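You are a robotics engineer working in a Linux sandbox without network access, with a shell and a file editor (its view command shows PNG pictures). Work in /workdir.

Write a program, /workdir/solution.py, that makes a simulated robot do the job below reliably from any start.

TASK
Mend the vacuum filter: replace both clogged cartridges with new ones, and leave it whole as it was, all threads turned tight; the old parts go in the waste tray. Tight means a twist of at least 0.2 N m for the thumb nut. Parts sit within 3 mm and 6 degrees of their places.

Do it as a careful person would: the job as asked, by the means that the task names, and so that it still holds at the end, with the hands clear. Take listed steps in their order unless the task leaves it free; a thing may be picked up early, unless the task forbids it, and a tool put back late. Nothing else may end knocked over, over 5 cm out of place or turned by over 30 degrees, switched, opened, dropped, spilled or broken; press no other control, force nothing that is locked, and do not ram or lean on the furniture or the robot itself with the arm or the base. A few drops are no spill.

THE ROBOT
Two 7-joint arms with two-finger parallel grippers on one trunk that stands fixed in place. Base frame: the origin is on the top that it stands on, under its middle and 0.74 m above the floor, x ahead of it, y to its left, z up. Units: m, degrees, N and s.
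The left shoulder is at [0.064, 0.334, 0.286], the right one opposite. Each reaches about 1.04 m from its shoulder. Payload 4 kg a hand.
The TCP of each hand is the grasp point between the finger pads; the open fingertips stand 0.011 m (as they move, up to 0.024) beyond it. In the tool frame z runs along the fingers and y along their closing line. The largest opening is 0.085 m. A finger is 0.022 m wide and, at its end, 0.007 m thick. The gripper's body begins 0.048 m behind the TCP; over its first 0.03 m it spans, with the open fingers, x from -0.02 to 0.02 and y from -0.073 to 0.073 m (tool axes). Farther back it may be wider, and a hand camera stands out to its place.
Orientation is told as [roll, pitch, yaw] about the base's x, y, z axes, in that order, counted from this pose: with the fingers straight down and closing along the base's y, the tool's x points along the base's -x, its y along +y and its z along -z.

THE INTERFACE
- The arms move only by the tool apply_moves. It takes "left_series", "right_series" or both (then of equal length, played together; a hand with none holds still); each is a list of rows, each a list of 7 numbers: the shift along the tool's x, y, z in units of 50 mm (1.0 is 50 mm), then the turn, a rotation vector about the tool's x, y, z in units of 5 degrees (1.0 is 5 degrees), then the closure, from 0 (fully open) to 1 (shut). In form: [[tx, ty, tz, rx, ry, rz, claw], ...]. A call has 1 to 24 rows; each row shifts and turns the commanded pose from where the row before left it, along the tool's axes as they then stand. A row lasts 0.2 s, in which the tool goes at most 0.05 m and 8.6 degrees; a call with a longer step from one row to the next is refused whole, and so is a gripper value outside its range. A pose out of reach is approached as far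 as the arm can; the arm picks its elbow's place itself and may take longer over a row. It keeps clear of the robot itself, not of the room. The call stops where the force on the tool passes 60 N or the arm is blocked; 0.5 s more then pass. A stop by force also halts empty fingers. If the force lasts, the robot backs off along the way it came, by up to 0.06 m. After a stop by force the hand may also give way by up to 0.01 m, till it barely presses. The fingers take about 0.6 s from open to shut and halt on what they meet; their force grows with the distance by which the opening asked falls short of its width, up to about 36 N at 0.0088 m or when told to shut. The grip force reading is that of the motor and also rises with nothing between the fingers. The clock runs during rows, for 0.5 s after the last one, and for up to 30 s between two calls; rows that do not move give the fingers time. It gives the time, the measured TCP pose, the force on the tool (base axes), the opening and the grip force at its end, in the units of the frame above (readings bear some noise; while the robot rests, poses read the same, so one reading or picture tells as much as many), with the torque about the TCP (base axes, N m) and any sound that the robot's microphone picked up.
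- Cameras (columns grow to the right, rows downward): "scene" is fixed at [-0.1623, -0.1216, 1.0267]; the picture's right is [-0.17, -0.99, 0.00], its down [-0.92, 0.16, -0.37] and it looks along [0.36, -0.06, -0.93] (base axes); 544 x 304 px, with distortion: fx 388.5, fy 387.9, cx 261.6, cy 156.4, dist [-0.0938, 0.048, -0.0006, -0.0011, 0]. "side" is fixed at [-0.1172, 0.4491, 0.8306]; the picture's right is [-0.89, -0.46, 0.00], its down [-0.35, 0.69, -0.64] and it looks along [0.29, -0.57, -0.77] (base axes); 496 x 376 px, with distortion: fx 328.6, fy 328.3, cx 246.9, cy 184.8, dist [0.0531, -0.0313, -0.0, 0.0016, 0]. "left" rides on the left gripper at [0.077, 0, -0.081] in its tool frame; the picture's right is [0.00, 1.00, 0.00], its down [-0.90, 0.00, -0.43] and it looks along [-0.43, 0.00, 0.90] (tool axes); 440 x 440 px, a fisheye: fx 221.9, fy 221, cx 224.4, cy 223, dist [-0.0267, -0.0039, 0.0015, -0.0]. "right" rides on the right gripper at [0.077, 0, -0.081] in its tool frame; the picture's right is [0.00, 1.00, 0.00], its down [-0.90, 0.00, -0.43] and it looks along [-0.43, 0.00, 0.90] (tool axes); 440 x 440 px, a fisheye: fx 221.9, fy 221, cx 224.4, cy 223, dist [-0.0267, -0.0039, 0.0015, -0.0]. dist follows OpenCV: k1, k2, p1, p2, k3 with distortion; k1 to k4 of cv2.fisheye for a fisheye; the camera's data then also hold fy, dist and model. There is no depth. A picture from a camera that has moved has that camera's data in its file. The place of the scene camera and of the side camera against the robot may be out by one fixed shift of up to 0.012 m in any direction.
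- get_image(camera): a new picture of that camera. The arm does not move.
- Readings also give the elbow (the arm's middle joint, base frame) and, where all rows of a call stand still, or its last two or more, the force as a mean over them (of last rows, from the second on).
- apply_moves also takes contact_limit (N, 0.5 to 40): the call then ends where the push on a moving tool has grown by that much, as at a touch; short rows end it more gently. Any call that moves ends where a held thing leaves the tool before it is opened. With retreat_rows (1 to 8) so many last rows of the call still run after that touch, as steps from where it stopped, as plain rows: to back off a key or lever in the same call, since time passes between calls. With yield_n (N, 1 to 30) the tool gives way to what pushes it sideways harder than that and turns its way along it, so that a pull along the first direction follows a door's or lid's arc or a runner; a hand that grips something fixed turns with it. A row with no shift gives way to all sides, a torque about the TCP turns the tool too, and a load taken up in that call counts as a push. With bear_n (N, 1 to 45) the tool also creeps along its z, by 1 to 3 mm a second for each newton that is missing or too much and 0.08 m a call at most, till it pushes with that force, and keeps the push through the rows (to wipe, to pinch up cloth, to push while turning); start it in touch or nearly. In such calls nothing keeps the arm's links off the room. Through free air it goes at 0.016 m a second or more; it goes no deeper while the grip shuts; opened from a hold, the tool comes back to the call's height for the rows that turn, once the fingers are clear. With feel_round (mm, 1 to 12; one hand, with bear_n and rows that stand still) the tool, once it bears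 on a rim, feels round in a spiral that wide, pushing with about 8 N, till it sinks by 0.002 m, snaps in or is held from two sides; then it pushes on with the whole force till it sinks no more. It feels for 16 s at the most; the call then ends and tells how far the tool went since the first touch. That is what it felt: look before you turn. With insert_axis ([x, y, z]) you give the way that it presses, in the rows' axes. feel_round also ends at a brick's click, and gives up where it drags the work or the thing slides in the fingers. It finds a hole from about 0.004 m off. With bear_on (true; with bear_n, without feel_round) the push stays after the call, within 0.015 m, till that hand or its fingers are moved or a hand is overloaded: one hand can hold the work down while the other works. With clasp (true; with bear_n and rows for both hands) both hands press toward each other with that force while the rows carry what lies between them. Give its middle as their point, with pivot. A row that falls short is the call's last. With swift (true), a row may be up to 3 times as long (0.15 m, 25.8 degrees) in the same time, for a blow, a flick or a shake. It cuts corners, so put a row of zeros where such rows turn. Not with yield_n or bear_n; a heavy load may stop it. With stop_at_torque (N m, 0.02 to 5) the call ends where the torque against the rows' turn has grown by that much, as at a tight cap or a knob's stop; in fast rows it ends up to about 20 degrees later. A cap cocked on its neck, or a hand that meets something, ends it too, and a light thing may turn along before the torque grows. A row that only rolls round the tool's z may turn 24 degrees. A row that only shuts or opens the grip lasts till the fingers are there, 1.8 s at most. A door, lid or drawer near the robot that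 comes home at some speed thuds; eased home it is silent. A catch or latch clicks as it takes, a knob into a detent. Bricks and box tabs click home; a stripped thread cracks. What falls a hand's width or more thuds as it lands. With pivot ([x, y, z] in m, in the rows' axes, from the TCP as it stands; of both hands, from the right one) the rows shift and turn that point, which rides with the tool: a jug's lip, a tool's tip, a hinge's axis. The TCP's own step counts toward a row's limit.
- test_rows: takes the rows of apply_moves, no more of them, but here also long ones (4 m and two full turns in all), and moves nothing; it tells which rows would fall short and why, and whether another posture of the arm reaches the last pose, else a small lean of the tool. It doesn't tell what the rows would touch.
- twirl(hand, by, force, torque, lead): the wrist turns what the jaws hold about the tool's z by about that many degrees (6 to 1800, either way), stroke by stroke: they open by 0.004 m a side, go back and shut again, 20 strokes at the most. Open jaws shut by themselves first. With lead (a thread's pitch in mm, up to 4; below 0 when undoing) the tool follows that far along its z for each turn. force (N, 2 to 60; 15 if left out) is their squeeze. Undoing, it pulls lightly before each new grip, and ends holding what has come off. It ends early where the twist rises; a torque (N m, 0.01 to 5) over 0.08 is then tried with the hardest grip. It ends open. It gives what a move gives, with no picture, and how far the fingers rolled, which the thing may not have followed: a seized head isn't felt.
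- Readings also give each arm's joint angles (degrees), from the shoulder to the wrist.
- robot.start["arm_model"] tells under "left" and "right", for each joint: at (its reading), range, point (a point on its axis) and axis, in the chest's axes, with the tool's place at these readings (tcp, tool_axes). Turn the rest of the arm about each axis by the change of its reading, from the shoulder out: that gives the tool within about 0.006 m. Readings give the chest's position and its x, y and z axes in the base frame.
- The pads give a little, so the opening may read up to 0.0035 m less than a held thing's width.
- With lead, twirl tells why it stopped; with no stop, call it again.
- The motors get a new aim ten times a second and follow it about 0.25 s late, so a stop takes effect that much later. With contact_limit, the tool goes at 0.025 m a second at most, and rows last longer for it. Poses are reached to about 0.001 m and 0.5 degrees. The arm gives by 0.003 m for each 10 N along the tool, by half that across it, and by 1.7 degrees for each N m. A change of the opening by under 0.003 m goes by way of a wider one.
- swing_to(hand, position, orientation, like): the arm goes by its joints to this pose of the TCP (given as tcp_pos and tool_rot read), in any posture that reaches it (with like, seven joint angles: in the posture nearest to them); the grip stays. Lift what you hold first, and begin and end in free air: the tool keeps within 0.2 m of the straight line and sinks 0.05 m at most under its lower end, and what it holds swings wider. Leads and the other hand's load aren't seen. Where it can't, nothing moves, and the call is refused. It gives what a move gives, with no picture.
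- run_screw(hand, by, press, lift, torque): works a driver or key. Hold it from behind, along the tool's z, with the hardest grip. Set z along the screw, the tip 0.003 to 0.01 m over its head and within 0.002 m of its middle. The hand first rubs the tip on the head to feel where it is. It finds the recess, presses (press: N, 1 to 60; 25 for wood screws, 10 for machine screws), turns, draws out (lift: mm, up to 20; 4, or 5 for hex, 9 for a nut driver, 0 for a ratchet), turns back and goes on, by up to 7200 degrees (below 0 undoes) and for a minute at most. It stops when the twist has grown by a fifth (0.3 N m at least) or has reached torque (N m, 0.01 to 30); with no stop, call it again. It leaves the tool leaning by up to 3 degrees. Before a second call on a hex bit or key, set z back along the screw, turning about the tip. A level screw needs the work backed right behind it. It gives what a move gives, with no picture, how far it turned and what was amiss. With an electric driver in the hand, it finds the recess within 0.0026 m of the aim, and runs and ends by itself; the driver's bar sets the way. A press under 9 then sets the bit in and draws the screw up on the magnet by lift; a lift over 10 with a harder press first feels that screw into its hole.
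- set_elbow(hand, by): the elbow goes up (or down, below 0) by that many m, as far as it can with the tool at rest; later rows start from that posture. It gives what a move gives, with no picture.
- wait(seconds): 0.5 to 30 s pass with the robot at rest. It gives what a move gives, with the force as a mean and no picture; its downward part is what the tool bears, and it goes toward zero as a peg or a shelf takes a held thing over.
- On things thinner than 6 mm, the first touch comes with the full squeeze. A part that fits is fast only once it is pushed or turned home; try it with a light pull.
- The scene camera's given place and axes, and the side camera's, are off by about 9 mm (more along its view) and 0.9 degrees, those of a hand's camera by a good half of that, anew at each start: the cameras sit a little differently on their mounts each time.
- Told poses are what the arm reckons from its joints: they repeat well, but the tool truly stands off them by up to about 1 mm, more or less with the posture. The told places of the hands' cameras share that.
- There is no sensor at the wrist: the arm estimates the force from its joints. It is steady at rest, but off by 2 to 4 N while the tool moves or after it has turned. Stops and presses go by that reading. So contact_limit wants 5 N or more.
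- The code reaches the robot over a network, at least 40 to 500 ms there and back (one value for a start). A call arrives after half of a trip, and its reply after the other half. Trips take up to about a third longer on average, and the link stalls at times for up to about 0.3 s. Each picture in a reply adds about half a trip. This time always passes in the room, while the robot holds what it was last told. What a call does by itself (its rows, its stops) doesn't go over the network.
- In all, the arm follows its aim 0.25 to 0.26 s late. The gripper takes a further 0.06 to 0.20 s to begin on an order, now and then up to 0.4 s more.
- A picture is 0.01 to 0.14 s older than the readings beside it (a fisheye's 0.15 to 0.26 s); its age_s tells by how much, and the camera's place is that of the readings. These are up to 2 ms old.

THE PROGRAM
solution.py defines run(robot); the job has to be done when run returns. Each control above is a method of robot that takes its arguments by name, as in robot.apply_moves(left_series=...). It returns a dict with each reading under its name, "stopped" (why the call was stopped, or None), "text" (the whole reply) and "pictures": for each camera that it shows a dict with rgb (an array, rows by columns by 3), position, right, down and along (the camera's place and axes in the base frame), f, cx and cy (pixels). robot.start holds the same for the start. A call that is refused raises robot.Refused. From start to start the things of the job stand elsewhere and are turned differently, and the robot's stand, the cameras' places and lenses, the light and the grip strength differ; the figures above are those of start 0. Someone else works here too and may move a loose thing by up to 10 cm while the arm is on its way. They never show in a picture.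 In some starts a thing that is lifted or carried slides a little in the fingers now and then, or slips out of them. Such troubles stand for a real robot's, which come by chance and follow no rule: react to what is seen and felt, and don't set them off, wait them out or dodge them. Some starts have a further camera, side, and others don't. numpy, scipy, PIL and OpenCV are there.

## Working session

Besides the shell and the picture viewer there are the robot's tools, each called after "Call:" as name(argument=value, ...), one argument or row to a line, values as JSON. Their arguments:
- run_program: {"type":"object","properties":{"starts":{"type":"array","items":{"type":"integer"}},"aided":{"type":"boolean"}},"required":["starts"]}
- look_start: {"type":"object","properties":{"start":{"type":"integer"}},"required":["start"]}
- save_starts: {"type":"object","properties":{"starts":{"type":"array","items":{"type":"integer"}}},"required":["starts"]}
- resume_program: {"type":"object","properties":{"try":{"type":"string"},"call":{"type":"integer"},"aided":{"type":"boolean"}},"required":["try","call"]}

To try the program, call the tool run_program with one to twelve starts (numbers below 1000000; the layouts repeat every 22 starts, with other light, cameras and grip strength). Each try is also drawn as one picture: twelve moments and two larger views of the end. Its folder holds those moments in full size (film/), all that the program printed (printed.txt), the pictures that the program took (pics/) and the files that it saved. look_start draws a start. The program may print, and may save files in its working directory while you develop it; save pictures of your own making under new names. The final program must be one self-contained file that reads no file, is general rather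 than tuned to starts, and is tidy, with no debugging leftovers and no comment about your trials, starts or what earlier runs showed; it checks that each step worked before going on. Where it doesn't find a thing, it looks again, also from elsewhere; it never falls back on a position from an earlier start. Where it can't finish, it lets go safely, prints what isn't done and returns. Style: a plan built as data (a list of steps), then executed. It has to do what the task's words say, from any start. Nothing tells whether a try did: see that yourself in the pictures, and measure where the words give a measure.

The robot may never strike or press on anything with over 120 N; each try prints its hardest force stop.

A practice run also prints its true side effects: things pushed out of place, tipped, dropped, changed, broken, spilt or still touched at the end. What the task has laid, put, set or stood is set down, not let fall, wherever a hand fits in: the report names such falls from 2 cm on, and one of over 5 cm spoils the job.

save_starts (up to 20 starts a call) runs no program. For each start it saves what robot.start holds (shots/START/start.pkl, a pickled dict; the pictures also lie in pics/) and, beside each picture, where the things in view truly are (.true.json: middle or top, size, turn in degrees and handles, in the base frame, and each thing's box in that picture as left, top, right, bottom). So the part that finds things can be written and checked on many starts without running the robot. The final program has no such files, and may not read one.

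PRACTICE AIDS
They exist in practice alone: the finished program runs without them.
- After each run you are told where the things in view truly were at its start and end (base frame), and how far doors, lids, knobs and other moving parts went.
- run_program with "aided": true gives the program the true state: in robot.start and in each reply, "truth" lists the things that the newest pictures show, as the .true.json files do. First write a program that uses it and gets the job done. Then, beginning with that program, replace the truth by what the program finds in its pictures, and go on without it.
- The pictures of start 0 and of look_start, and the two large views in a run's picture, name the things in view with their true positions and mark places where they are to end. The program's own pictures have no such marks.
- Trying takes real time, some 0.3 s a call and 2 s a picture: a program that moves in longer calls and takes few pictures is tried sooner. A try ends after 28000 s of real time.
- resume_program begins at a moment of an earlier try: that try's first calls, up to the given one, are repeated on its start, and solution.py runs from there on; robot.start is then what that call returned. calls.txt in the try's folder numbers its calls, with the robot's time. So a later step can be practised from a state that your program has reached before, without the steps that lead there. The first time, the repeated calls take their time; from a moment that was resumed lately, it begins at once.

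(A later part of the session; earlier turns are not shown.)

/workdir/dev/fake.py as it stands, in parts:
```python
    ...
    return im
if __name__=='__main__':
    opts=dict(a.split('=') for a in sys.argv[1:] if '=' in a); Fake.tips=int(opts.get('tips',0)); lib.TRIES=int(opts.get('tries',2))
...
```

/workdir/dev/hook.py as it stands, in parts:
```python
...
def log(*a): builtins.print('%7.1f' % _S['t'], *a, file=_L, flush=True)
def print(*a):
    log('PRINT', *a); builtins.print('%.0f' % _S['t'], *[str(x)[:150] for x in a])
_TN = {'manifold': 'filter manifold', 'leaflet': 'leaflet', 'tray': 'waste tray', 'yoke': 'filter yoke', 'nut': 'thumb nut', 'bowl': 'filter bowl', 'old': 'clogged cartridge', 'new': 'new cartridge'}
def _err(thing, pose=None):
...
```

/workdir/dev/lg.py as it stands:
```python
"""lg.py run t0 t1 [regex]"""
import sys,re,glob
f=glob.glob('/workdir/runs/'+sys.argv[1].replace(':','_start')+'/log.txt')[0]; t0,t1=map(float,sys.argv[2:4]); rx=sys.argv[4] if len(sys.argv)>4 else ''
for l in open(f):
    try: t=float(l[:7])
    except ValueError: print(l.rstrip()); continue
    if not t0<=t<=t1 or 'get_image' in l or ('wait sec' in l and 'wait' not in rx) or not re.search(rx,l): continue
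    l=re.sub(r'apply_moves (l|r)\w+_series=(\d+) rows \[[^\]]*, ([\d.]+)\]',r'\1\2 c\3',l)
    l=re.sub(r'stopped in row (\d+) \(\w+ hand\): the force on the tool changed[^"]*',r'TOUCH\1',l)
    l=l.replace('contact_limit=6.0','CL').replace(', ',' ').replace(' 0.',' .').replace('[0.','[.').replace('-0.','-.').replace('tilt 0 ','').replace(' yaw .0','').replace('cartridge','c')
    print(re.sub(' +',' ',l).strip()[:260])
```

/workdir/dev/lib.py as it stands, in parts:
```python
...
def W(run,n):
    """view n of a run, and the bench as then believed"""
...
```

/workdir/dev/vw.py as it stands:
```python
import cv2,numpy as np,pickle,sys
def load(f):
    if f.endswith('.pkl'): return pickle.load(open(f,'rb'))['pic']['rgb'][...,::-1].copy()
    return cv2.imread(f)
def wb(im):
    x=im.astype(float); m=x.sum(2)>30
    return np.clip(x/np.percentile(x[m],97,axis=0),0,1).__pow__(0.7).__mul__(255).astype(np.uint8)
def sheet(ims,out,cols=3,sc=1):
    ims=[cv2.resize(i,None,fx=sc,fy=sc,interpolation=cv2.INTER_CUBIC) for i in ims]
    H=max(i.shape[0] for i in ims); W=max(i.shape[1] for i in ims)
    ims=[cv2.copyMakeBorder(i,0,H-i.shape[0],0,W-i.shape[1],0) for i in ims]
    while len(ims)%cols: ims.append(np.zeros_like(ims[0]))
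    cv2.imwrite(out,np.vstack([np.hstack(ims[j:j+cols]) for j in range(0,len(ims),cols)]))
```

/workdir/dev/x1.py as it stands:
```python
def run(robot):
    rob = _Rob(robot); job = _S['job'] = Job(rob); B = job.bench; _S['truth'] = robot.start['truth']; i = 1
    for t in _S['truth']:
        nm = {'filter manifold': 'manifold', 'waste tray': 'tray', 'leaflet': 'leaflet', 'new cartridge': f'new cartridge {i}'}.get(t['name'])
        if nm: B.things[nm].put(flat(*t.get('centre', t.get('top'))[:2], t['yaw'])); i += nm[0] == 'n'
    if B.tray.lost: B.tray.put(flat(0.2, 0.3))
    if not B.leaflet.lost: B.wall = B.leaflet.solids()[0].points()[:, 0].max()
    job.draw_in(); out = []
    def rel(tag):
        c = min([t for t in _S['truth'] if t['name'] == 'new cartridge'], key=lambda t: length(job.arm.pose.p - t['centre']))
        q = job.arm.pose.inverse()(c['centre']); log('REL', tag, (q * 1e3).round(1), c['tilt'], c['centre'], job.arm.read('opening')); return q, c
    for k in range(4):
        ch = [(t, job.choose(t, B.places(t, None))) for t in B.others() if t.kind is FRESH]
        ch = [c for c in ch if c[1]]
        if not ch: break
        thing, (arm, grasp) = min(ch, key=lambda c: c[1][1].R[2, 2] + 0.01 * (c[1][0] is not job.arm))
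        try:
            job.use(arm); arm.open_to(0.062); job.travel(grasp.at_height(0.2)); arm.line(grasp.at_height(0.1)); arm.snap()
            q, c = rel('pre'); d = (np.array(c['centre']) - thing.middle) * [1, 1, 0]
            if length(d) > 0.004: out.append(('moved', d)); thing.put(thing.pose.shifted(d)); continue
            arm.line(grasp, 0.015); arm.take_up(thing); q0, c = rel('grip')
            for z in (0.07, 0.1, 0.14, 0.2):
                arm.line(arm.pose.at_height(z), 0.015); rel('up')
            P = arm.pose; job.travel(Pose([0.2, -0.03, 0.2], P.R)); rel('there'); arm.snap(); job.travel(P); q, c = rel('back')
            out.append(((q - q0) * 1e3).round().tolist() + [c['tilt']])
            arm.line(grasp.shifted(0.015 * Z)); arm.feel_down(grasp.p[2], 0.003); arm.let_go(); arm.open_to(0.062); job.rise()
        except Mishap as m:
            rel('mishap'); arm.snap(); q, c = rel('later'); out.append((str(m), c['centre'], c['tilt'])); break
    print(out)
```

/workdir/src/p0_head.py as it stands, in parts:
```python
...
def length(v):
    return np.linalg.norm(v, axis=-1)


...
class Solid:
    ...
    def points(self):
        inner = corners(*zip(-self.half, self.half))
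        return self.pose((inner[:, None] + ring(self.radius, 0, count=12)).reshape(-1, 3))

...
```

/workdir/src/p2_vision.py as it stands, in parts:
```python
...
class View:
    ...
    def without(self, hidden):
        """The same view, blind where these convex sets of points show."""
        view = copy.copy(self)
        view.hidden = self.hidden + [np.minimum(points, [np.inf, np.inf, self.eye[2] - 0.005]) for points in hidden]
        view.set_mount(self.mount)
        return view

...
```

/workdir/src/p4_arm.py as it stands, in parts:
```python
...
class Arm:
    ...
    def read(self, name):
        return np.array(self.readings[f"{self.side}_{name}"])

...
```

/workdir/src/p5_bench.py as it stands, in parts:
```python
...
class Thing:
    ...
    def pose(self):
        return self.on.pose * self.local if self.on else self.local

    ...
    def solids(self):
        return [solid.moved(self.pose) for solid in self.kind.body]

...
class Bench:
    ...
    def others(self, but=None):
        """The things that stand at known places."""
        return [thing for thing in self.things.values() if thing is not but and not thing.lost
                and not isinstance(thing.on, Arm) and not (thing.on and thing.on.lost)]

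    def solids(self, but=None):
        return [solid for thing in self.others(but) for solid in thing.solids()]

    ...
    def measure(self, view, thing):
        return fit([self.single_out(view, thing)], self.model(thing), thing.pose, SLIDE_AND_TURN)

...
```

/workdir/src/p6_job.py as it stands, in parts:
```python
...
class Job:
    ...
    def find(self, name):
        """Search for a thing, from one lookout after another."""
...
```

```bash
cd /workdir; python3 dev/lg.py 015:13 50 115 "REL|left the|thud|sound|mishap" ; python3 dev/lg.py 015:13 104 115; python3 dev/lg.py 015:18 0 170 "REL" | sed -n '2,9p;29,36p';  python3 dev/lg.py 015:19 40 65
```

```text
53.0 REL back [ .1 -. 16.3] 0 [.04 -.104 .183] .0371
66.7 REL pre [ .1 .1 72.1] 0 [.04 -.103 .028] .0616
70.3 REL grip [-.2 -.3 17.8] 0 [.04 -.103 .028] .0368
71.5 REL up [ .4 .4 18.3] 0 [.04 -.104 .052] .0368
72.7 REL up [-.2 .1 17.9] 0 [.04 -.104 .082] .0368
74.1 REL up [ .3 .4 12.7] 0 [.04 -.104 .128] .0368
75.7 REL up [ .3 .3 12.5] 0 [.04 -.104 .187] .0368
77.8 REL there [ .7 -. 12.6] 1 [.2 -.03 .188] .0368
81.6 REL back [.9 .1 8.1] 0 [.04 -.104 .192] .0368
94.9 REL pre [ 2. -.9 72.8] 0 [.041 -.104 .028] .0627
98.6 REL grip [ .8 .5 18.7] 0 [.04 -.104 .028] .0368
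99.8 REL up [ .6 .6 18.4] 0 [.04 -.104 .052] .0368
101.0 REL up [ .8 -.4 18.6] 0 [.041 -.104 .081] .0368
102.4 REL up [ .8 .2 18.1] 0 [.04 -.104 .122] .0368
104.0 REL up [ .8 . 19.2] 0 [.04 -.104 .181] .0368
106.0 REL there [ .6 -.3 18.7] 0 [.201 -.031 .182] .0368
109.8 REL back [ 1.2 -. 19.2] 0 [.039 -.103 .181] .0368
111.6 #64 l5 c1.0 -> [.0396 -.111 .0807] [.2 1.0 105.3] [-1.7 -1.2 34.8] [.34 -.08 .13] .0 ['heard: thud']
111.6 REL mishap [-1.6 2.3 52.7] 0 [.037 -.111 .028] .0
112.9 REL later [-1.6 2.2 52.7] 0 [.037 -.111 .028] .0
104.0 #59 l4 c1.0 -> [.0399 -.1032 .2002] [.3 -.1 104.9] [-.6 .0 -1.3] [.1 -.08 .12] .0368
104.0 REL up [ .8 . 19.2] 0 [.04 -.104 .181] .0368
106.0 #60 l6 c1.0 -> [.2005 -.0305 .2007] [-.1 .1 105.1] [-1.4 -1.0 -.7] [.17 -.3 .09] .0368
106.0 REL there [ .6 -.3 18.7] 0 [.201 -.031 .182] .0368
107.3 VIEW 6 left
109.8 #63 l6 c1.0 -> [.0388 -.1018 .2002] [.4 -.1 104.4] [-.5 .6 -1.8] [.01 -.21 .11] .0368
109.8 REL back [ 1.2 -. 19.2] 0 [.039 -.103 .181] .0368
111.6 #64 l5 c1.0 -> [.0396 -.111 .0807] [.2 1.0 105.3] [-1.7 -1.2 34.8] [.34 -.08 .13] .0 ['heard: thud']
111.6 REL mishap [-1.6 2.3 52.7] 0 [.037 -.111 .028] .0
112.9 VIEW 7 left
112.9 REL later [-1.6 2.2 52.7] 0 [.037 -.111 .028] .0
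112.9 PRINT [[.0 .0 .0 0] [1.0 .0 -10.0 0] [.0 -.0 .0 0] ('new c 1 slipped out of the fingers' [.037 -.111 .028] 0)]
41.8 REL grip [-.1 .6 16.6] 0 [.181 -.144 .028] .0371
43.4 REL up [ .7 .1 18.1] 1 [.181 -.143 .052] .0371
44.9 REL up [ .7 .3 19. ] 1 [.181 -.143 .081] .0367
46.5 REL up [-. .1 19. ] 1 [.181 -.143 .121] .0367
48.7 REL up [-.3 .5 18.7] 1 [.18 -.143 .181] .0367
50.6 REL there [ .4 -. 19. ] 1 [.201 -.03 .181] .0367
54.9 REL back [ .4 .5 18.6] 0 [.18 -.143 .181] .0367
72.3 REL pre [ .2 .4 72. ] 0 [.182 -.143 .028] .0616
147.3 REL up [ 1.3 .7 24.3] 0 [.184 -.144 .116] .0367
149.0 REL up [ .7 .1 23.9] 0 [.183 -.143 .175] .0367
150.9 REL there [ .8 .3 23.9] 0 [.201 -.03 .176] .0367
155.1 REL back [ 1.2 .5 23.3] 0 [.183 -.144 .176] .0367
41.2 #15 l2 c1.0 -> [.1479 -.11 .045] [-.1 -.1 179.6] [1.6 -.8 -.8] [-.57 .42 -.68] .0376
41.2 REL grip [ .1 . 17. ] 0 [.148 -.11 .028] .0376
42.3 #16 l2 c1.0 -> [.1476 -.1095 .0692] [-.1 -.1 179.6] [3.4 -1.2 -1.2] [-.45 .73 -.68] .0376
42.3 REL up [ .4 -.5 17.2] 0 [.148 -.109 .052] .0376
43.6 #17 l3 c1.0 -> [.148 -.11 .1004] [-.1 -.1 179.6] [3.5 -.6 -1.6] [-.62 .68 -.55] .0376
43.6 REL up [ . . 16.4] 0 [.148 -.11 .084] .0376
45.0 #18 l3 c1.0 -> [.1484 -.1096 .14] [-.1 -.1 179.6] [3.2 -1.0 -2.5] [-.37 .54 -.58] .0376
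45.0 REL up [-.4 .4 17. ] 0 [.148 -.11 .123] .0376
46.7 #19 l5 c1.0 -> [.1486 -.1096 .2002] [-.1 -.1 179.6] [4.7 -.3 -2.9] [-.47 .85 -.35] .0376
46.7 REL up [ .4 -.6 16.2] 0 [.149 -.109 .184] .0376
48.3 #20 l4 c1.0 -> [.1991 -.0296 .1991] [.0 -.1 179.6] [1.7 -1.8 -1.3] [-.46 .51 -.41] .0376
48.3 REL there [-.1 .4 16.1] 0 [.199 -.03 .183] .0376
49.6 VIEW 2 left
51.5 #23 l4 c1.0 -> [.149 -.1104 .2002] [-.2 .0 179.6] [2.3 -1.3 -1.6] [-.43 .42 -.53] .0376
51.5 REL back [-. -.3 17.2] 0 [.149 -.11 .183] .0376
53.3 #24 l5 c1.0 -> [.1477 -.1091 .0603] [.2 -.4 -179.9] [2.7 -1.0 -.6] [-.62 .37 -.52] .0376
55.2 #25 l6 c1.0 CL -> [.1476 -.1094 .0453] [.1 -.4 -179.9] [.2 -1.2 .9] [.29 .03 .07] .0376
56.7 #26 l2 c0.27 -> [.1476 -.1093 .0454] [.1 -.4 -179.9] [.4 -1.1 1.0] [.29 .05 .08] .0624
58.8 #27 l6 c0.27 -> [.1469 -.1084 .2006] [.1 -.4 -179.9] [-.8 .5 -.8] [.03 .06 .11] .0624
61.0 #28 l2 c0.27 -> [.1469 -.1085 .2003] [.1 -.4 -179.9] [-.7 .5 -.2] [.04 .07 .09] .0624 cpu 1.1
62.1 #29 l1 c0.27 -> [.1476 -.1092 .2002] [-.1 .2 -179.9] [-.4 .1 -.2] [.08 .16 .13] .0624
63.6 #30 l4 c0.27 -> [.1478 -.11 .0992] [.1 -.1 180.0] [.3 -.3 .4] [.02 .39 .04] .0624
64.8 VIEW 3 left
64.8 REL pre [86.9 17.6 71.8] 0 [.235 -.128 .028] .0624
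```

```bash
cd /workdir; grep -h feel_round runs/014*/log.txt | sed 's/.*first touch//' | cut -c1-260; python3 - <<'E'
import re,glob,numpy as np
for f in sorted(glob.glob('runs/014*/log.txt')):
    L=open(f).read(); i=L.find('STEP 22')
    if i<0: continue
    print(f); out=''; w=[]
    for l in L[i:].split('\n'):
        m=re.search(r'-> \[(.*?)\] \[(.*?)\] \[(.*?)\] \[(.*?)\] ([\d.]+)',l)
        if 'wait' in l and m: w.append(float(m[4].split(',')[2])); o=m[5]; fz=m[3].split(',')[2]; continue
        if len(w)>=4: out+=' %.2f~%.2f(%s)'%(np.mean(w),np.std(w),o[3:])
        w=[]
        if 'twirl' in l: out+='\n'+l[:8]+l[l.index("['f"):][:130]+'\n   '
    print(out.replace('0.','.'))
E
```

```text
: [-0.0001, 0.0001, -0.0011]'] 
: [0.0001, 0.0003, -0.0004]', 'stopped in row 5 (right hand): it sank and bears again, or is held from two sides; the commanded pose is now the measured one'] 
: [-0.0024, -0.0031, -0.0044]', 'stopped in row 5 (left hand): it sank and bears again, or is held from two sides; the commanded pose is now the measured one'] 
: [-0.0033, 0.0014, -0.0045]', 'stopped in row 5 (right hand): it sank and bears again, or is held from two sides; the commanded pose is now the measured one'] 
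: [-0.0015, 0.0005, -0.0042]', 'stopped in row 5 (right hand): it sank and bears again, or is held from two sides; the commanded pose is now the measured one'] 
: [-0.0038, -0.0015, -0.0004]'] 
: [0.0029, -0.0001, -0.0001]', 'stopped in row 5 (right hand): it sank and bears again, or is held from two sides; the commanded pose is now the measured one'] 
: [-0.0023, -0.0007, -0.0004]'] 
: [-0.0005, -0.0001, -0.0001]', 'stopped in row 5 (left hand): it sank and bears again, or is held from two sides; the commanded pose is now the measured one'] 
runs/014_start12/log.txt

 1792.1 ['fingers rolled: 513.0', 'strokes: 6', 'stopped: the twist at the wrist rose to the torque asked for'] 
    .08~.00(488) .29~.09(248) .28~.10(253) .31~.11(253) .39~.14(253) .27~.04(265) .14~.04(267) .05~.04(267) -.03~.05(265) .01~.11(253) .41~.21(253) .32~.04(265) .27~.14(267) -.01~.00(495)
 1971.3 ['fingers rolled: 368.0', 'strokes: 4', 'stopped: the twist at the wrist rose to the torque asked for'] 
    -.21~.00(488) -.15~.07(248) -.16~.21(248) -.10~.05(248) -.01~.15(248) -.07~.16(253) -.04~.09(253) .08~.06(26) -.14~.11(267) -.12~.05(267) -.31~.04(26) -.46~.05(253) .17~.17(255) -.17~.01(493)
 211.1 ['fingers rolled: 1.0', 'strokes: 2', 'stopped: the twist at the wrist rose to the torque asked for'] 
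    .16~.01(493) .04~.05(26) .30~.08(248) .41~.08(26) .28~.06(267) .18~.07(267) -.07~.09(265) .02~.11(253) .45~.09(253) .10~.16(265) .06~.07(267) -.04~.04(267) -.13~.07(26) .00~.01(488)
runs/014_start17/log.txt

 172.5 ['fingers rolled: 503.0', 'strokes: 5', 'stopped: the twist at the wrist rose to the torque asked for'] 
    .17~.03(493) .20~.07(26) .26~.10(264) .11~.24(268) -.17~.13(268) -.25~.10(255) .19~.14(249) .21~.09(253) .50~.09(253) .37~.14(255) .36~.05(264) .23~.02(268) .19~.07(268) .04~.03(493)
 1906.8 ['fingers rolled: 40.0', 'strokes: 4', 'stopped: the twist at the wrist rose to the torque asked for'] 
    -.08~.01(488) -.09~.12(26) .05~.14(249) -.00~.06(249) .10~.09(249) .08~.16(253) .17~.10(253) .18~.06(26) .13~.07(268) -.01~.08(268) -.18~.03(264) -.13~.10(253) .20~.19(253) -.10~.01(488)
runs/014_start6/log.txt

 1677.6 ['fingers rolled: 542.0', 'strokes: 5', 'stopped: the twist at the wrist rose to the torque asked for'] 
    -.04~.00(488) -.02~.04(251) .21~.05(248) .23~.10(248) .24~.09(251) .38~.11(251) .40~.07(257) .06~.01(495)
 1816.3 ['fingers rolled: 407.0', 'strokes: 6', 'stopped: the twist at the wrist rose to the torque asked for'] 
    -.01~.01(488) .19~.08(267) .04~.09(267) -.16~.14(264) -.25~.07(257) .31~.12(251) .34~.12(261) .09~.10(267) .08~.06(267) -.15~.07(264) -.24~.07(251) .39~.19(257) .32~.06(264) -.01~.01(492)
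```

```bash
cd /workdir; python3 dev/lg.py 014:6 895 935 '#|VIEW'; python3 dev/lg.py 014:6 1084 1112 '#'; python3 dev/lg.py 014:6 1226 1242 '#'
```

```text
895.4 #293 l2 c1.0 -> [.18 -.2566 .0454] [.1 .4 164.9] [.1 1.2 .6] [-.23 .14 .02] .037
898.3 #294 l11 c1.0 -> [.1806 -.257 .1996] [.1 .4 164.9] [.6 1.0 -1.1] [-.29 .14 -.06] .037
900.3 #295 l6 c1.0 -> [.1811 -.0989 .2013] [.2 .6 150.2] [.4 1.0 .6] [-.28 .08 .04] .037
901.6 VIEW 43 left
903.4 #298 l3 c1.0 -> [.1813 -.0988 .1126] [.0 -.1 150.2] [.6 .0 -.1] [-.1 .21 .07] .037
904.4 #299 l1 c1.0 -> [.1814 -.099 .1131] [.0 -.1 150.2] [.9 .1 -.5] [-.11 .27 .05] .037
905.4 #300 l1 c1.0 -> [.1824 -.0991 .1141] [.0 -.1 150.2] [.2 .4 -1.0] [-.16 .18 .03] .037
906.3 #301 l1 c1.0 -> [.1817 -.0995 .1133] [.0 -.1 150.3] [.0 1.1 -.5] [-.19 .2 .07] .037
907.6 VIEW 44 left
909.0 #304 l1 c1.0 -> [.1816 -.0991 .1025] [.0 -.1 150.2] [-.3 .6 -.3] [-.09 .07 .14] .037
910.8 #305 l5 c1.0 CL -> [.1822 -.0994 .0891] [.0 -.1 150.2] [.7 .0 -.4] [-.01 .12 -.01] .037
914.0 #306 l17 c1.0 CL -> [.1822 -.0992 .0804] [.0 -.1 150.2] [-.6 -.6 1.0] [.12 -.02 -.07] .037 ["TOUCH12"]
915.9 #307 l9 c1.0 CL -> [.1822 -.0993 .0804] [.0 -.1 150.2] [.0 .1 .9] [.04 .0 .0] .037 ["TOUCH5"]
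917.4 #308 l2 c0.29 -> [.1822 -.0993 .0804] [.0 -.1 150.2] [.3 .0 .1] [.01 .03 .01] .0597
918.8 #309 l3 c0.29 -> [.1818 -.0996 .1509] [.1 .0 150.2] [-.3 .3 -.5] [-.18 -.07 .04] .0597
920.0 VIEW 45 left
923.4 #312 l2 c0.29 -> [.1823 -.0986 .2009] [.0 .0 150.2] [-.6 .1 -.9] [-.15 -.13 -.06] .0597 cpu 1.8
928.9 #313 l23 c0.29 -> [-.0015 .6839 .3697] [.2 -.3 -80.3] [.4 -1.0 .1] [.1 .02 .03] .0597
930.8 #314 set_elbow hand=left by=0.031106797671246356 -> [-.0004 .6842 .3703] [.0 .0 -80.0] [-.8 -1.5 .9] [.08 -.15 -.04] .0597
932.0 #315 r2 c0.29 -> [-.003 -.6853 .3703] [.1 .1 80.1] [.4 -.9 -2.3] [.0 .1 .05] .0601
1085.8 #407 l2 c1.0 -> [.1826 -.0996 .1577] [.0 -.2 150.0] [1.0 .7 -.1] [-.16 .01 .07] .0554
1088.5 #410 l1 c1.0 -> [.1825 -.0996 .1457] [.0 .1 149.9] [.7 .6 .3] [-.17 -.02 .1] .0554
1089.5 #411 l1 c1.0 -> [.1824 -.0997 .146] [.1 .3 149.9] [.3 .8 .4] [-.15 -.02 .06] .0554
1094.1 #412 l19 c1.0 CL -> [.1831 -.0994 .091] [.0 .3 150.0] [-.2 -.6 -.9] [.07 -.19 -.15] .0554
1095.0 #413 l1 c1.0 -> [.1823 -.1 .09] [.3 -.1 150.0] [.3 -.7 -.8] [.08 -.15 -.14] .0554
1096.0 #414 l1 c1.0 -> [.1826 -.1001 .0901] [-.1 -.4 150.0] [.4 -1.0 -1.1] [.1 -.1 -.2] .0554
1097.0 #415 l1 c1.0 -> [.1825 -.1 .0901] [-.1 -.4 150.0] [.4 -1.1 -1.1] [.12 -.08 -.2] .0554
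1097.9 #416 l1 c1.0 -> [.1824 -.0995 .0904] [.1 .3 150.0] [.7 .0 -2.2] [-.07 -.05 -.19] .0554
1101.3 #417 l18 c1.0 CL -> [.1819 -.0993 .0817] [.1 .3 150.0] [-.8 .1 .4] [.03 .05 .1] .0554 ["TOUCH13"]
1103.1 #418 l9 c1.0 CL -> [.1819 -.0992 .0817] [.1 .3 150.0] [.3 -.1 .3] [.01 .08 .0] .0554 ["TOUCH5"]
1104.7 #419 l2 c0.08 -> [.1819 -.0992 .0817] [.1 .3 150.0] [.3 .2 -.3] [-.02 .06 -.02] .0789
1106.2 #420 l3 c0.08 -> [.182 -.0997 .1585] [.1 .3 150.0] [.9 .7 .7] [-.06 .16 .04] .0789
1109.3 #423 l2 c0.08 -> [.1822 -.0991 .2007] [.2 .3 150.0] [.1 .1 1.0] [.09 .05 .05] .0789
1110.5 #424 l2 c0.08 -> [.182 -.0991 .2002] [.1 .3 150.0] [-.2 .0 .8] [.08 .03 .07] .0789
1226.2 #508 l2 c1.0 -> [.1624 -.0605 .1584] [.0 -.1 116.8] [-.5 .1 -1.8] [-.05 -.16 .01] .0281
1228.9 #511 l1 c1.0 -> [.1623 -.0608 .1474] [.0 -.1 116.8] [-1.0 .3 -1.6] [-.12 -.27 -.02] .0281
1230.6 #512 l5 c1.0 CL -> [.1625 -.0607 .1343] [.0 -.1 116.8] [-.3 .4 -1.9] [-.08 .0 .12] .0281
1233.8 #513 l17 c1.0 CL -> [.1621 -.0613 .1258] [.0 .0 116.8] [.6 -1.4 -1.3] [.26 .05 -.04] .0281 ["TOUCH12"]
1235.4 #514 l9 c1.0 CL -> [.1622 -.0613 .1258] [-.1 .0 116.9] [.7 -.1 -1.8] [-.14 .0 .03] .0281 ["TOUCH4"]
1236.8 #515 l2 c0.41 -> [.1622 -.0613 .1259] [-.1 .0 116.8] [.7 1.0 .0] [-.17 .1 .02] .0505
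1237.9 #516 l2 c0.41 -> [.1623 -.0607 .1694] [.0 .0 116.9] [.5 -.6 -.7] [.01 .08 .04] .0505
1241.1 #519 l2 c0.41 -> [.1623 -.0607 .2002] [.0 .0 116.9] [-.6 .5 -1.9] [-.21 -.1 .01] .0505
```

```bash
cd /workdir/dev; cat > ev1.py <<'E'
"""match and error of things on the bench, from their true poses"""
from lib import *
import collections
TN={'manifold':'filter manifold','leaflet':'leaflet','tray':'waste tray','yoke':'filter yoke','nut':'thumb nut','bowl':'filter bowl','old':'clogged cartridge','new':'new cartridge'}
def true_of(v,t):
    c=[x for x in v.st['truth'] if x['name']==TN[t.name.split()[0]] and 'centre' in x]
    c=[x for x in c if length(t.middle-x['centre'])<.012]
    return c[0] if c else None
def views(pat):
    for f in sorted(glob.glob('/workdir/runs/%s/v*.pkl'%pat)):
        v,B=W(None,f)
        if v.calibrated: yield f[14:-4].replace('_start',':'),v,B
if __name__=='__main__':
    R=collections.defaultdict(list)
    for pat in sys.argv[1:]:
      for f,v,B in views(pat):
        load=[t for t in B.things.values() if isinstance(t.on,Arm)]
        if load: v=v.without([s.points() for s in load[0].solids()])
        for t in B.others():
            d=length(t.middle-v.eye); x=true_of(v,t)
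            if (t.on and t.on is not B.tray) or d>.5 or not x: continue
            r=B.measure(v,t)
            if r.seen>.6: R[t.name.split()[0],f.split('/')[0]].append((r.match,1e3*length((r.pose(t.height/2*Z)-x['centre'])[:2]),d,f[-3:]))
    for k,r in sorted(R.items()):
        m,e,d=np.array([x[:3] for x in r]).T
        print(k,len(r),'match',np.percentile(m,[0,10,50]).round(2),'err near',np.percentile(np.r_[e[d<.3],0],[50,100]).round(1),'all',np.percentile(e,[50,100]).round(1),'worst',min(r)[3])
E
time python3 ev1.py '014_start[16]*'
```

```text
('bowl', '014:12') 25 match [0.59 0.63 0.76] err near [1.4 3.5] all [1.4 3.5] worst 064
('bowl', '014:17') 27 match [0.45 0.63 0.78] err near [1.1 3.3] all [2.2 9.8] worst 045
('bowl', '014:6') 34 match [0.32 0.64 0.73] err near [0.8 1.8] all [0.9 2.4] worst 061
('leaflet', '014:12') 8 match [0.77 0.81 0.87] err near [0.1 0.2] all [2.6 3.8] worst 009
('manifold', '014:12') 60 match [0.75 0.8  0.89] err near [0.5 1.3] all [0.5 2.1] worst 090
('manifold', '014:17') 55 match [0.68 0.77 0.86] err near [1.  3.1] all [1.1 5.4] worst 055
('manifold', '014:6') 58 match [0.79 0.88 0.95] err near [0.8 1.5] all [0.8 1.5] worst 090
('new', '014:12') 42 match [0.81 0.83 0.98] err near [0.6 1.3] all [1.2 4.4] worst 050
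('new', '014:17') 31 match [0.51 0.83 0.96] err near [0.9 4.1] all [1.4 5.2] worst 037
('new', '014:6') 43 match [0.7  0.78 0.92] err near [0.6 1.4] all [1.1 2.9] worst 047
('nut', '014:12') 71 match [0.77 0.89 1.  ] err near [0.5 1.3] all [0.7 2.1] worst 059
('nut', '014:17') 58 match [0.48 0.7  0.94] err near [1.3 5.1] all [1.4 5.1] worst 076
('nut', '014:6') 81 match [0.8  0.92 0.99] err near [1.2 1.9] all [1.4 4. ] worst 076
('old', '014:12') 21 match [0.81 0.95 0.97] err near [0.8 1.8] all [ 0.8 19.1] worst 089
('old', '014:17') 40 match [0.8  0.98 1.  ] err near [1.1 2. ] all [1.1 3.5] worst 085
('old', '014:6') 47 match [0.7  0.92 0.99] err near [0.8 6.3] all [ 1.3 11.5] worst 090
('tray', '014:12') 11 match [0.43 0.46 0.85] err near [2.1 2.7] all [2.2 5.8] worst 038
('tray', '014:17') 21 match [0.53 0.62 0.88] err near [1.1 3.5] all [1.7 3.5] worst 035
('tray', '014:6') 34 match [0.49 0.56 0.81] err near [0.9 3.6] all [1.2 4.1] worst 090
('yoke', '014:12') 14 match [0.33 0.33 0.56] err near [0.9 1.9] all [1.2 1.9] worst 074
('yoke', '014:17') 19 match [0.81 0.86 0.97] err near [1.2 1.8] all [1.6 6.2] worst 058
('yoke', '014:6') 12 match [0.99 0.99 1.  ] err near [0.6 1. ] all [1.1 3.7] worst 033
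real	0m19.408s
user	0m18.960s
sys	0m0.312s
```

```bash
cd /workdir && ls && ls src dev runs && wc -l src/* && cat src/p0* src/p1*
```

```text
dev
pics
runs
shots
solution.py
src
src_old
start0
tab.py
v
dev:
all.sh
base.py
build.py
dbg.py
e1.py
e2.py
e3.py
e4.py
e5.py
e6.py
e7.py
e8.py
e9.py
ed.py
ev1.py
fake.py
geo.py
hook.py
lg.py
lib.py
mounts.pkl
t1.py
t2.py
t3.py
t4.py
t5.py
t6.py
vw.py
x1.py

runs:
003_start1
004_start1
005_start1
006_start0
006_start1
006_start2
006_start3
006_start4
006_start5
006_start6
006_start7
007_start1
008_start1
009_start1
010_start1
011_start0
011_start2
011_start20
011_start4
012_start1
012_start2
012_start5
012_start9
013_start1
014_start12
014_start17
014_start3
014_start6
015_start10
015_start11
015_start13
015_start15
015_start18
015_start19
015_start21
015_start8

src:
p0_head.py
p1_parts.py
p2_vision.py
p3_reach.py
p4_arm.py
p5_bench.py
p6_job.py
p7_plan.py
  135 src/p0_head.py
   58 src/p1_parts.py
  208 src/p2_vision.py
  164 src/p3_reach.py
  117 src/p4_arm.py
  181 src/p5_bench.py
  427 src/p6_job.py
   53 src/p7_plan.py
 1343 total
"""Mend the vacuum filter: renew both cartridges and leave the filter whole and tight.

The hand cameras find each thing by fitting its outline; a small model of the arms and the
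bench picks the hand and its way; PLAN, near the end, lists the steps that run() executes.
Lengths are in m and angles in degrees, in the robot's base frame, unless a name says otherwise.
"""
import copy
import itertools
from collections import namedtuple

import cv2
import numpy as np
from scipy.spatial.transform import Rotation

# ---------------------------------------------------------------- geometry

X, Y, Z = np.eye(3)
FINGERS_DOWN = np.diag([-1.0, 1.0, -1.0])


def unit(v):
    return v / (np.linalg.norm(v, axis=-1, keepdims=True) + 1e-12)


def length(v):
    return np.linalg.norm(v, axis=-1)


def wrap(angle, period=360.0):
    return (angle + period / 2) % period - period / 2


def turn(axis, angle):
    return Rotation.from_rotvec(np.asarray(axis, float) * angle, degrees=True).as_matrix()


def angle_between(a, b):
    return np.degrees(np.arccos(np.clip((unit(a) * unit(b)).sum(-1), -1, 1)))


def bearing(v):
    return np.degrees(np.arctan2(v[..., 1], v[..., 0]))


class Pose:
    """A place p and axes R (as columns)."""

    def __init__(self, p=(0, 0, 0), R=np.eye(3)):
        self.p, self.R = np.array(p, float), np.array(R, float)

    def __call__(self, points):
        return np.asarray(points, float) @ self.R.T + self.p

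    def __mul__(self, other):
        return Pose(self(other.p), self.R @ other.R)

    def inverse(self):
        return Pose(-self.p @ self.R, self.R.T)

    def shifted(self, by):
        return Pose(self.p + by, self.R)

    def at_height(self, z):
        return Pose([self.p[0], self.p[1], z], self.R)

    def nudged(self, step):
        """Shifted by step[:3] and turned about its own place by the rotation vector step[3:]."""
        return Pose(self.p + step[:3], turn(step[3:], 1) @ self.R)

    @property
    def yaw(self):
        return bearing(self.R[:, 0])

    @property
    def tilt(self):
        return angle_between(self.R[:, 2], Z)


def flat(x, y, yaw=0.0, z=0.0):
    return Pose([x, y, z], turn(Z, yaw))


def ring(radius, *heights, x=0.0, count=40):
    a = np.arange(count) * 2 * np.pi / count
    return np.vstack([np.c_[x + radius * np.cos(a), radius * np.sin(a), np.full(count, z)] for z in heights])


def corners(xs, ys, zs):
    return np.array(list(itertools.product(xs, ys, zs)), float)


def slab(long, wide, *heights):
    return corners((-long / 2, long / 2), (-wide / 2, wide / 2), heights)


def grid(xs, ys, step):
    """Points on the bench, between the limits xs and ys."""
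    return corners(np.arange(xs[0], xs[1] + 1e-6, step), np.arange(ys[0], ys[1] + 1e-6, step), [0])


class Solid:
    """A box whose upright edges are rounded by radius; so also a cylinder."""

    def __init__(self, pose, size, radius=0.0):
        self.pose, self.size, self.radius = pose, size, radius
        self.half = np.array(size) / 2 - [radius, radius, 0]

    def moved(self, pose):
        return Solid(pose * self.pose, self.size, self.radius)

    def points(self):
        inner = corners(*zip(-self.half, self.half))
        return self.pose((inner[:, None] + ring(self.radius, 0, count=12)).reshape(-1, 3))

    def distance(self, points):
        x, y, z = np.moveaxis(abs((points - self.pose.p) @ self.pose.R) - self.half, -1, 0)
        side = np.hypot(np.maximum(x, 0), np.maximum(y, 0)) + np.minimum(np.maximum(x, y), 0) - self.radius
        return np.hypot(np.maximum(side, 0), np.maximum(z, 0)) + np.minimum(np.maximum(side, z), 0)


def standing(size, radius=0.0, x=0.0, y=0.0):
    return Solid(Pose([x, y, size[2] / 2]), size, radius)


def rod(a, b, radius):
    a, b = np.array(a, float), np.array(b, float)
    axes = Rotation.align_vectors([b - a], [Z])[0].as_matrix()
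    return Solid(Pose((a + b) / 2, axes), (2 * radius, 2 * radius, length(b - a)), radius)


def tip_reach(opening):
    """How far the fingertips stand beyond the TCP: they swing on links as they shut."""
    return 0.011 + 0.0532 * (np.sqrt(1 - ((opening / 2 - 0.0049) / 0.0572) ** 2) - 0.7536)


# ---------------------------------------------------------------- the things

# A convex piece of a thing's outline: its corner points, and whether it shows as darker, lighter
# or redder than what lies round it, or as a thin dark line. A piece with no shade only hides.
Piece = namedtuple("Piece", "points shade")

# A kind of thing, about the middle of its foot: its size, the solids to keep clear of, its outline,
# and the yaws at which to look for it (only one if it is round).
Kind = namedtuple("Kind", "size body outline yaws")

# A part's place on the manifold: how far along it, the height of the part's foot when it is home,
# and the height from which it has to be lowered straight.
Slot = namedtuple("Slot", "x home entry")


def round_kind(width, height, *outline):
    return Kind((width, width, height), [standing((width, width, height), width / 2)], list(outline), [0])


SEAT, STUD, STUD_TOP, ENDS = 0.042, 0.094, 0.116, (1, -1)
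TRAY_FLOOR, PITCH_MM = 0.004, 1.0

NUT = round_kind(0.027, 0.018, Piece(ring(0.0128, 0.006, 0.018), "dark"))
BOWL = round_kind(0.056, 0.068, Piece(ring(0.0283, 0.002), "line"), Piece(ring(0.014, 0.068), "dark"))
CLOGGED = round_kind(0.038, 0.056, Piece(ring(0.019, 0, 0.056), "dark"))
FRESH = round_kind(0.038, 0.056, Piece(ring(0.019, 0, 0.003), "dark"), Piece(ring(0.013, 0.003, 0.053), None),
                   Piece(ring(0.019, 0.053, 0.056), "dark"))
YOKE = Kind((0.216, 0.028, 0.012), [standing((0.216, 0.028, 0.012))],
            [Piece(slab(0.216, 0.028, 0, 0.012), "red")], range(-180, 0, 5))
MANIFOLD = Kind((0.264, 0.09, STUD_TOP),
                [standing((0.22, 0.09, 0.03)), standing((0.264, 0.016, 0.024))]
                + [standing((0.006, 0.006, STUD_TOP), 0.003, end * STUD) for end in ENDS]
                + [standing((0.016, 0.016, 0.05), 0.008, end * SEAT) for end in ENDS],
                [Piece(slab(0.22, 0.09, 0.03), "light")]
                + [Piece(ring(0.024, 0.03, 0.035, x=end * SEAT), "dark") for end in ENDS]
                + [Piece(ring(0.003, 0.03, STUD_TOP, x=end * STUD, count=8), None) for end in ENDS], range(-180, 0, 5))
TRAY = Kind((0.16, 0.12, 0.03),
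            [standing((0.006, 0.12, 0.03), x=end * 0.077) for end in ENDS]
            + [standing((0.16, 0.006, 0.03), y=end * 0.057) for end in ENDS],
            [Piece(Solid(Pose(0.03 * Z), (0.16, 0.12, 0), 0.01).points(), "light")], range(-180, 0, 5))
LEAFLET = Kind((0.42, 0.193, 0.265),
               [standing((0.42, 0.193, 0.006)), Solid(Pose([0, -0.021, 0.135], turn(X, -30)), (0.42, 0.01, 0.3))],
               [Piece(np.array([[x, *edge] for x in (-0.21, 0.21) for edge in ((-0.0965, 0.005), (0.054, 0.265))]), "light")],
               range(-135, -44, 3))

NUT_SLOTS = [Slot(end * STUD, 0.11, STUD_TOP) for end in ENDS]
BOWL_SLOTS = [Slot(end * SEAT, 0.03, 0.091) for end in ENDS]
CARTRIDGE_SLOTS = [Slot(end * SEAT, 0.035, 0.053) for end in ENDS]
INVENTORY = {
    "manifold": (MANIFOLD, None), "leaflet": (LEAFLET, None), "tray": (TRAY, None),
    "yoke": (YOKE, Slot(0.0, 0.098, STUD_TOP)),
    **{f"{name} {n}": (kind, slot)
       for name, kind, slots in [("nut", NUT, NUT_SLOTS), ("bowl", BOWL, BOWL_SLOTS),
                                 ("old cartridge", CLOGGED, CARTRIDGE_SLOTS), ("new cartridge", FRESH, CARTRIDGE_SLOTS)]
       for n, slot in enumerate(slots, 1)},
}
```

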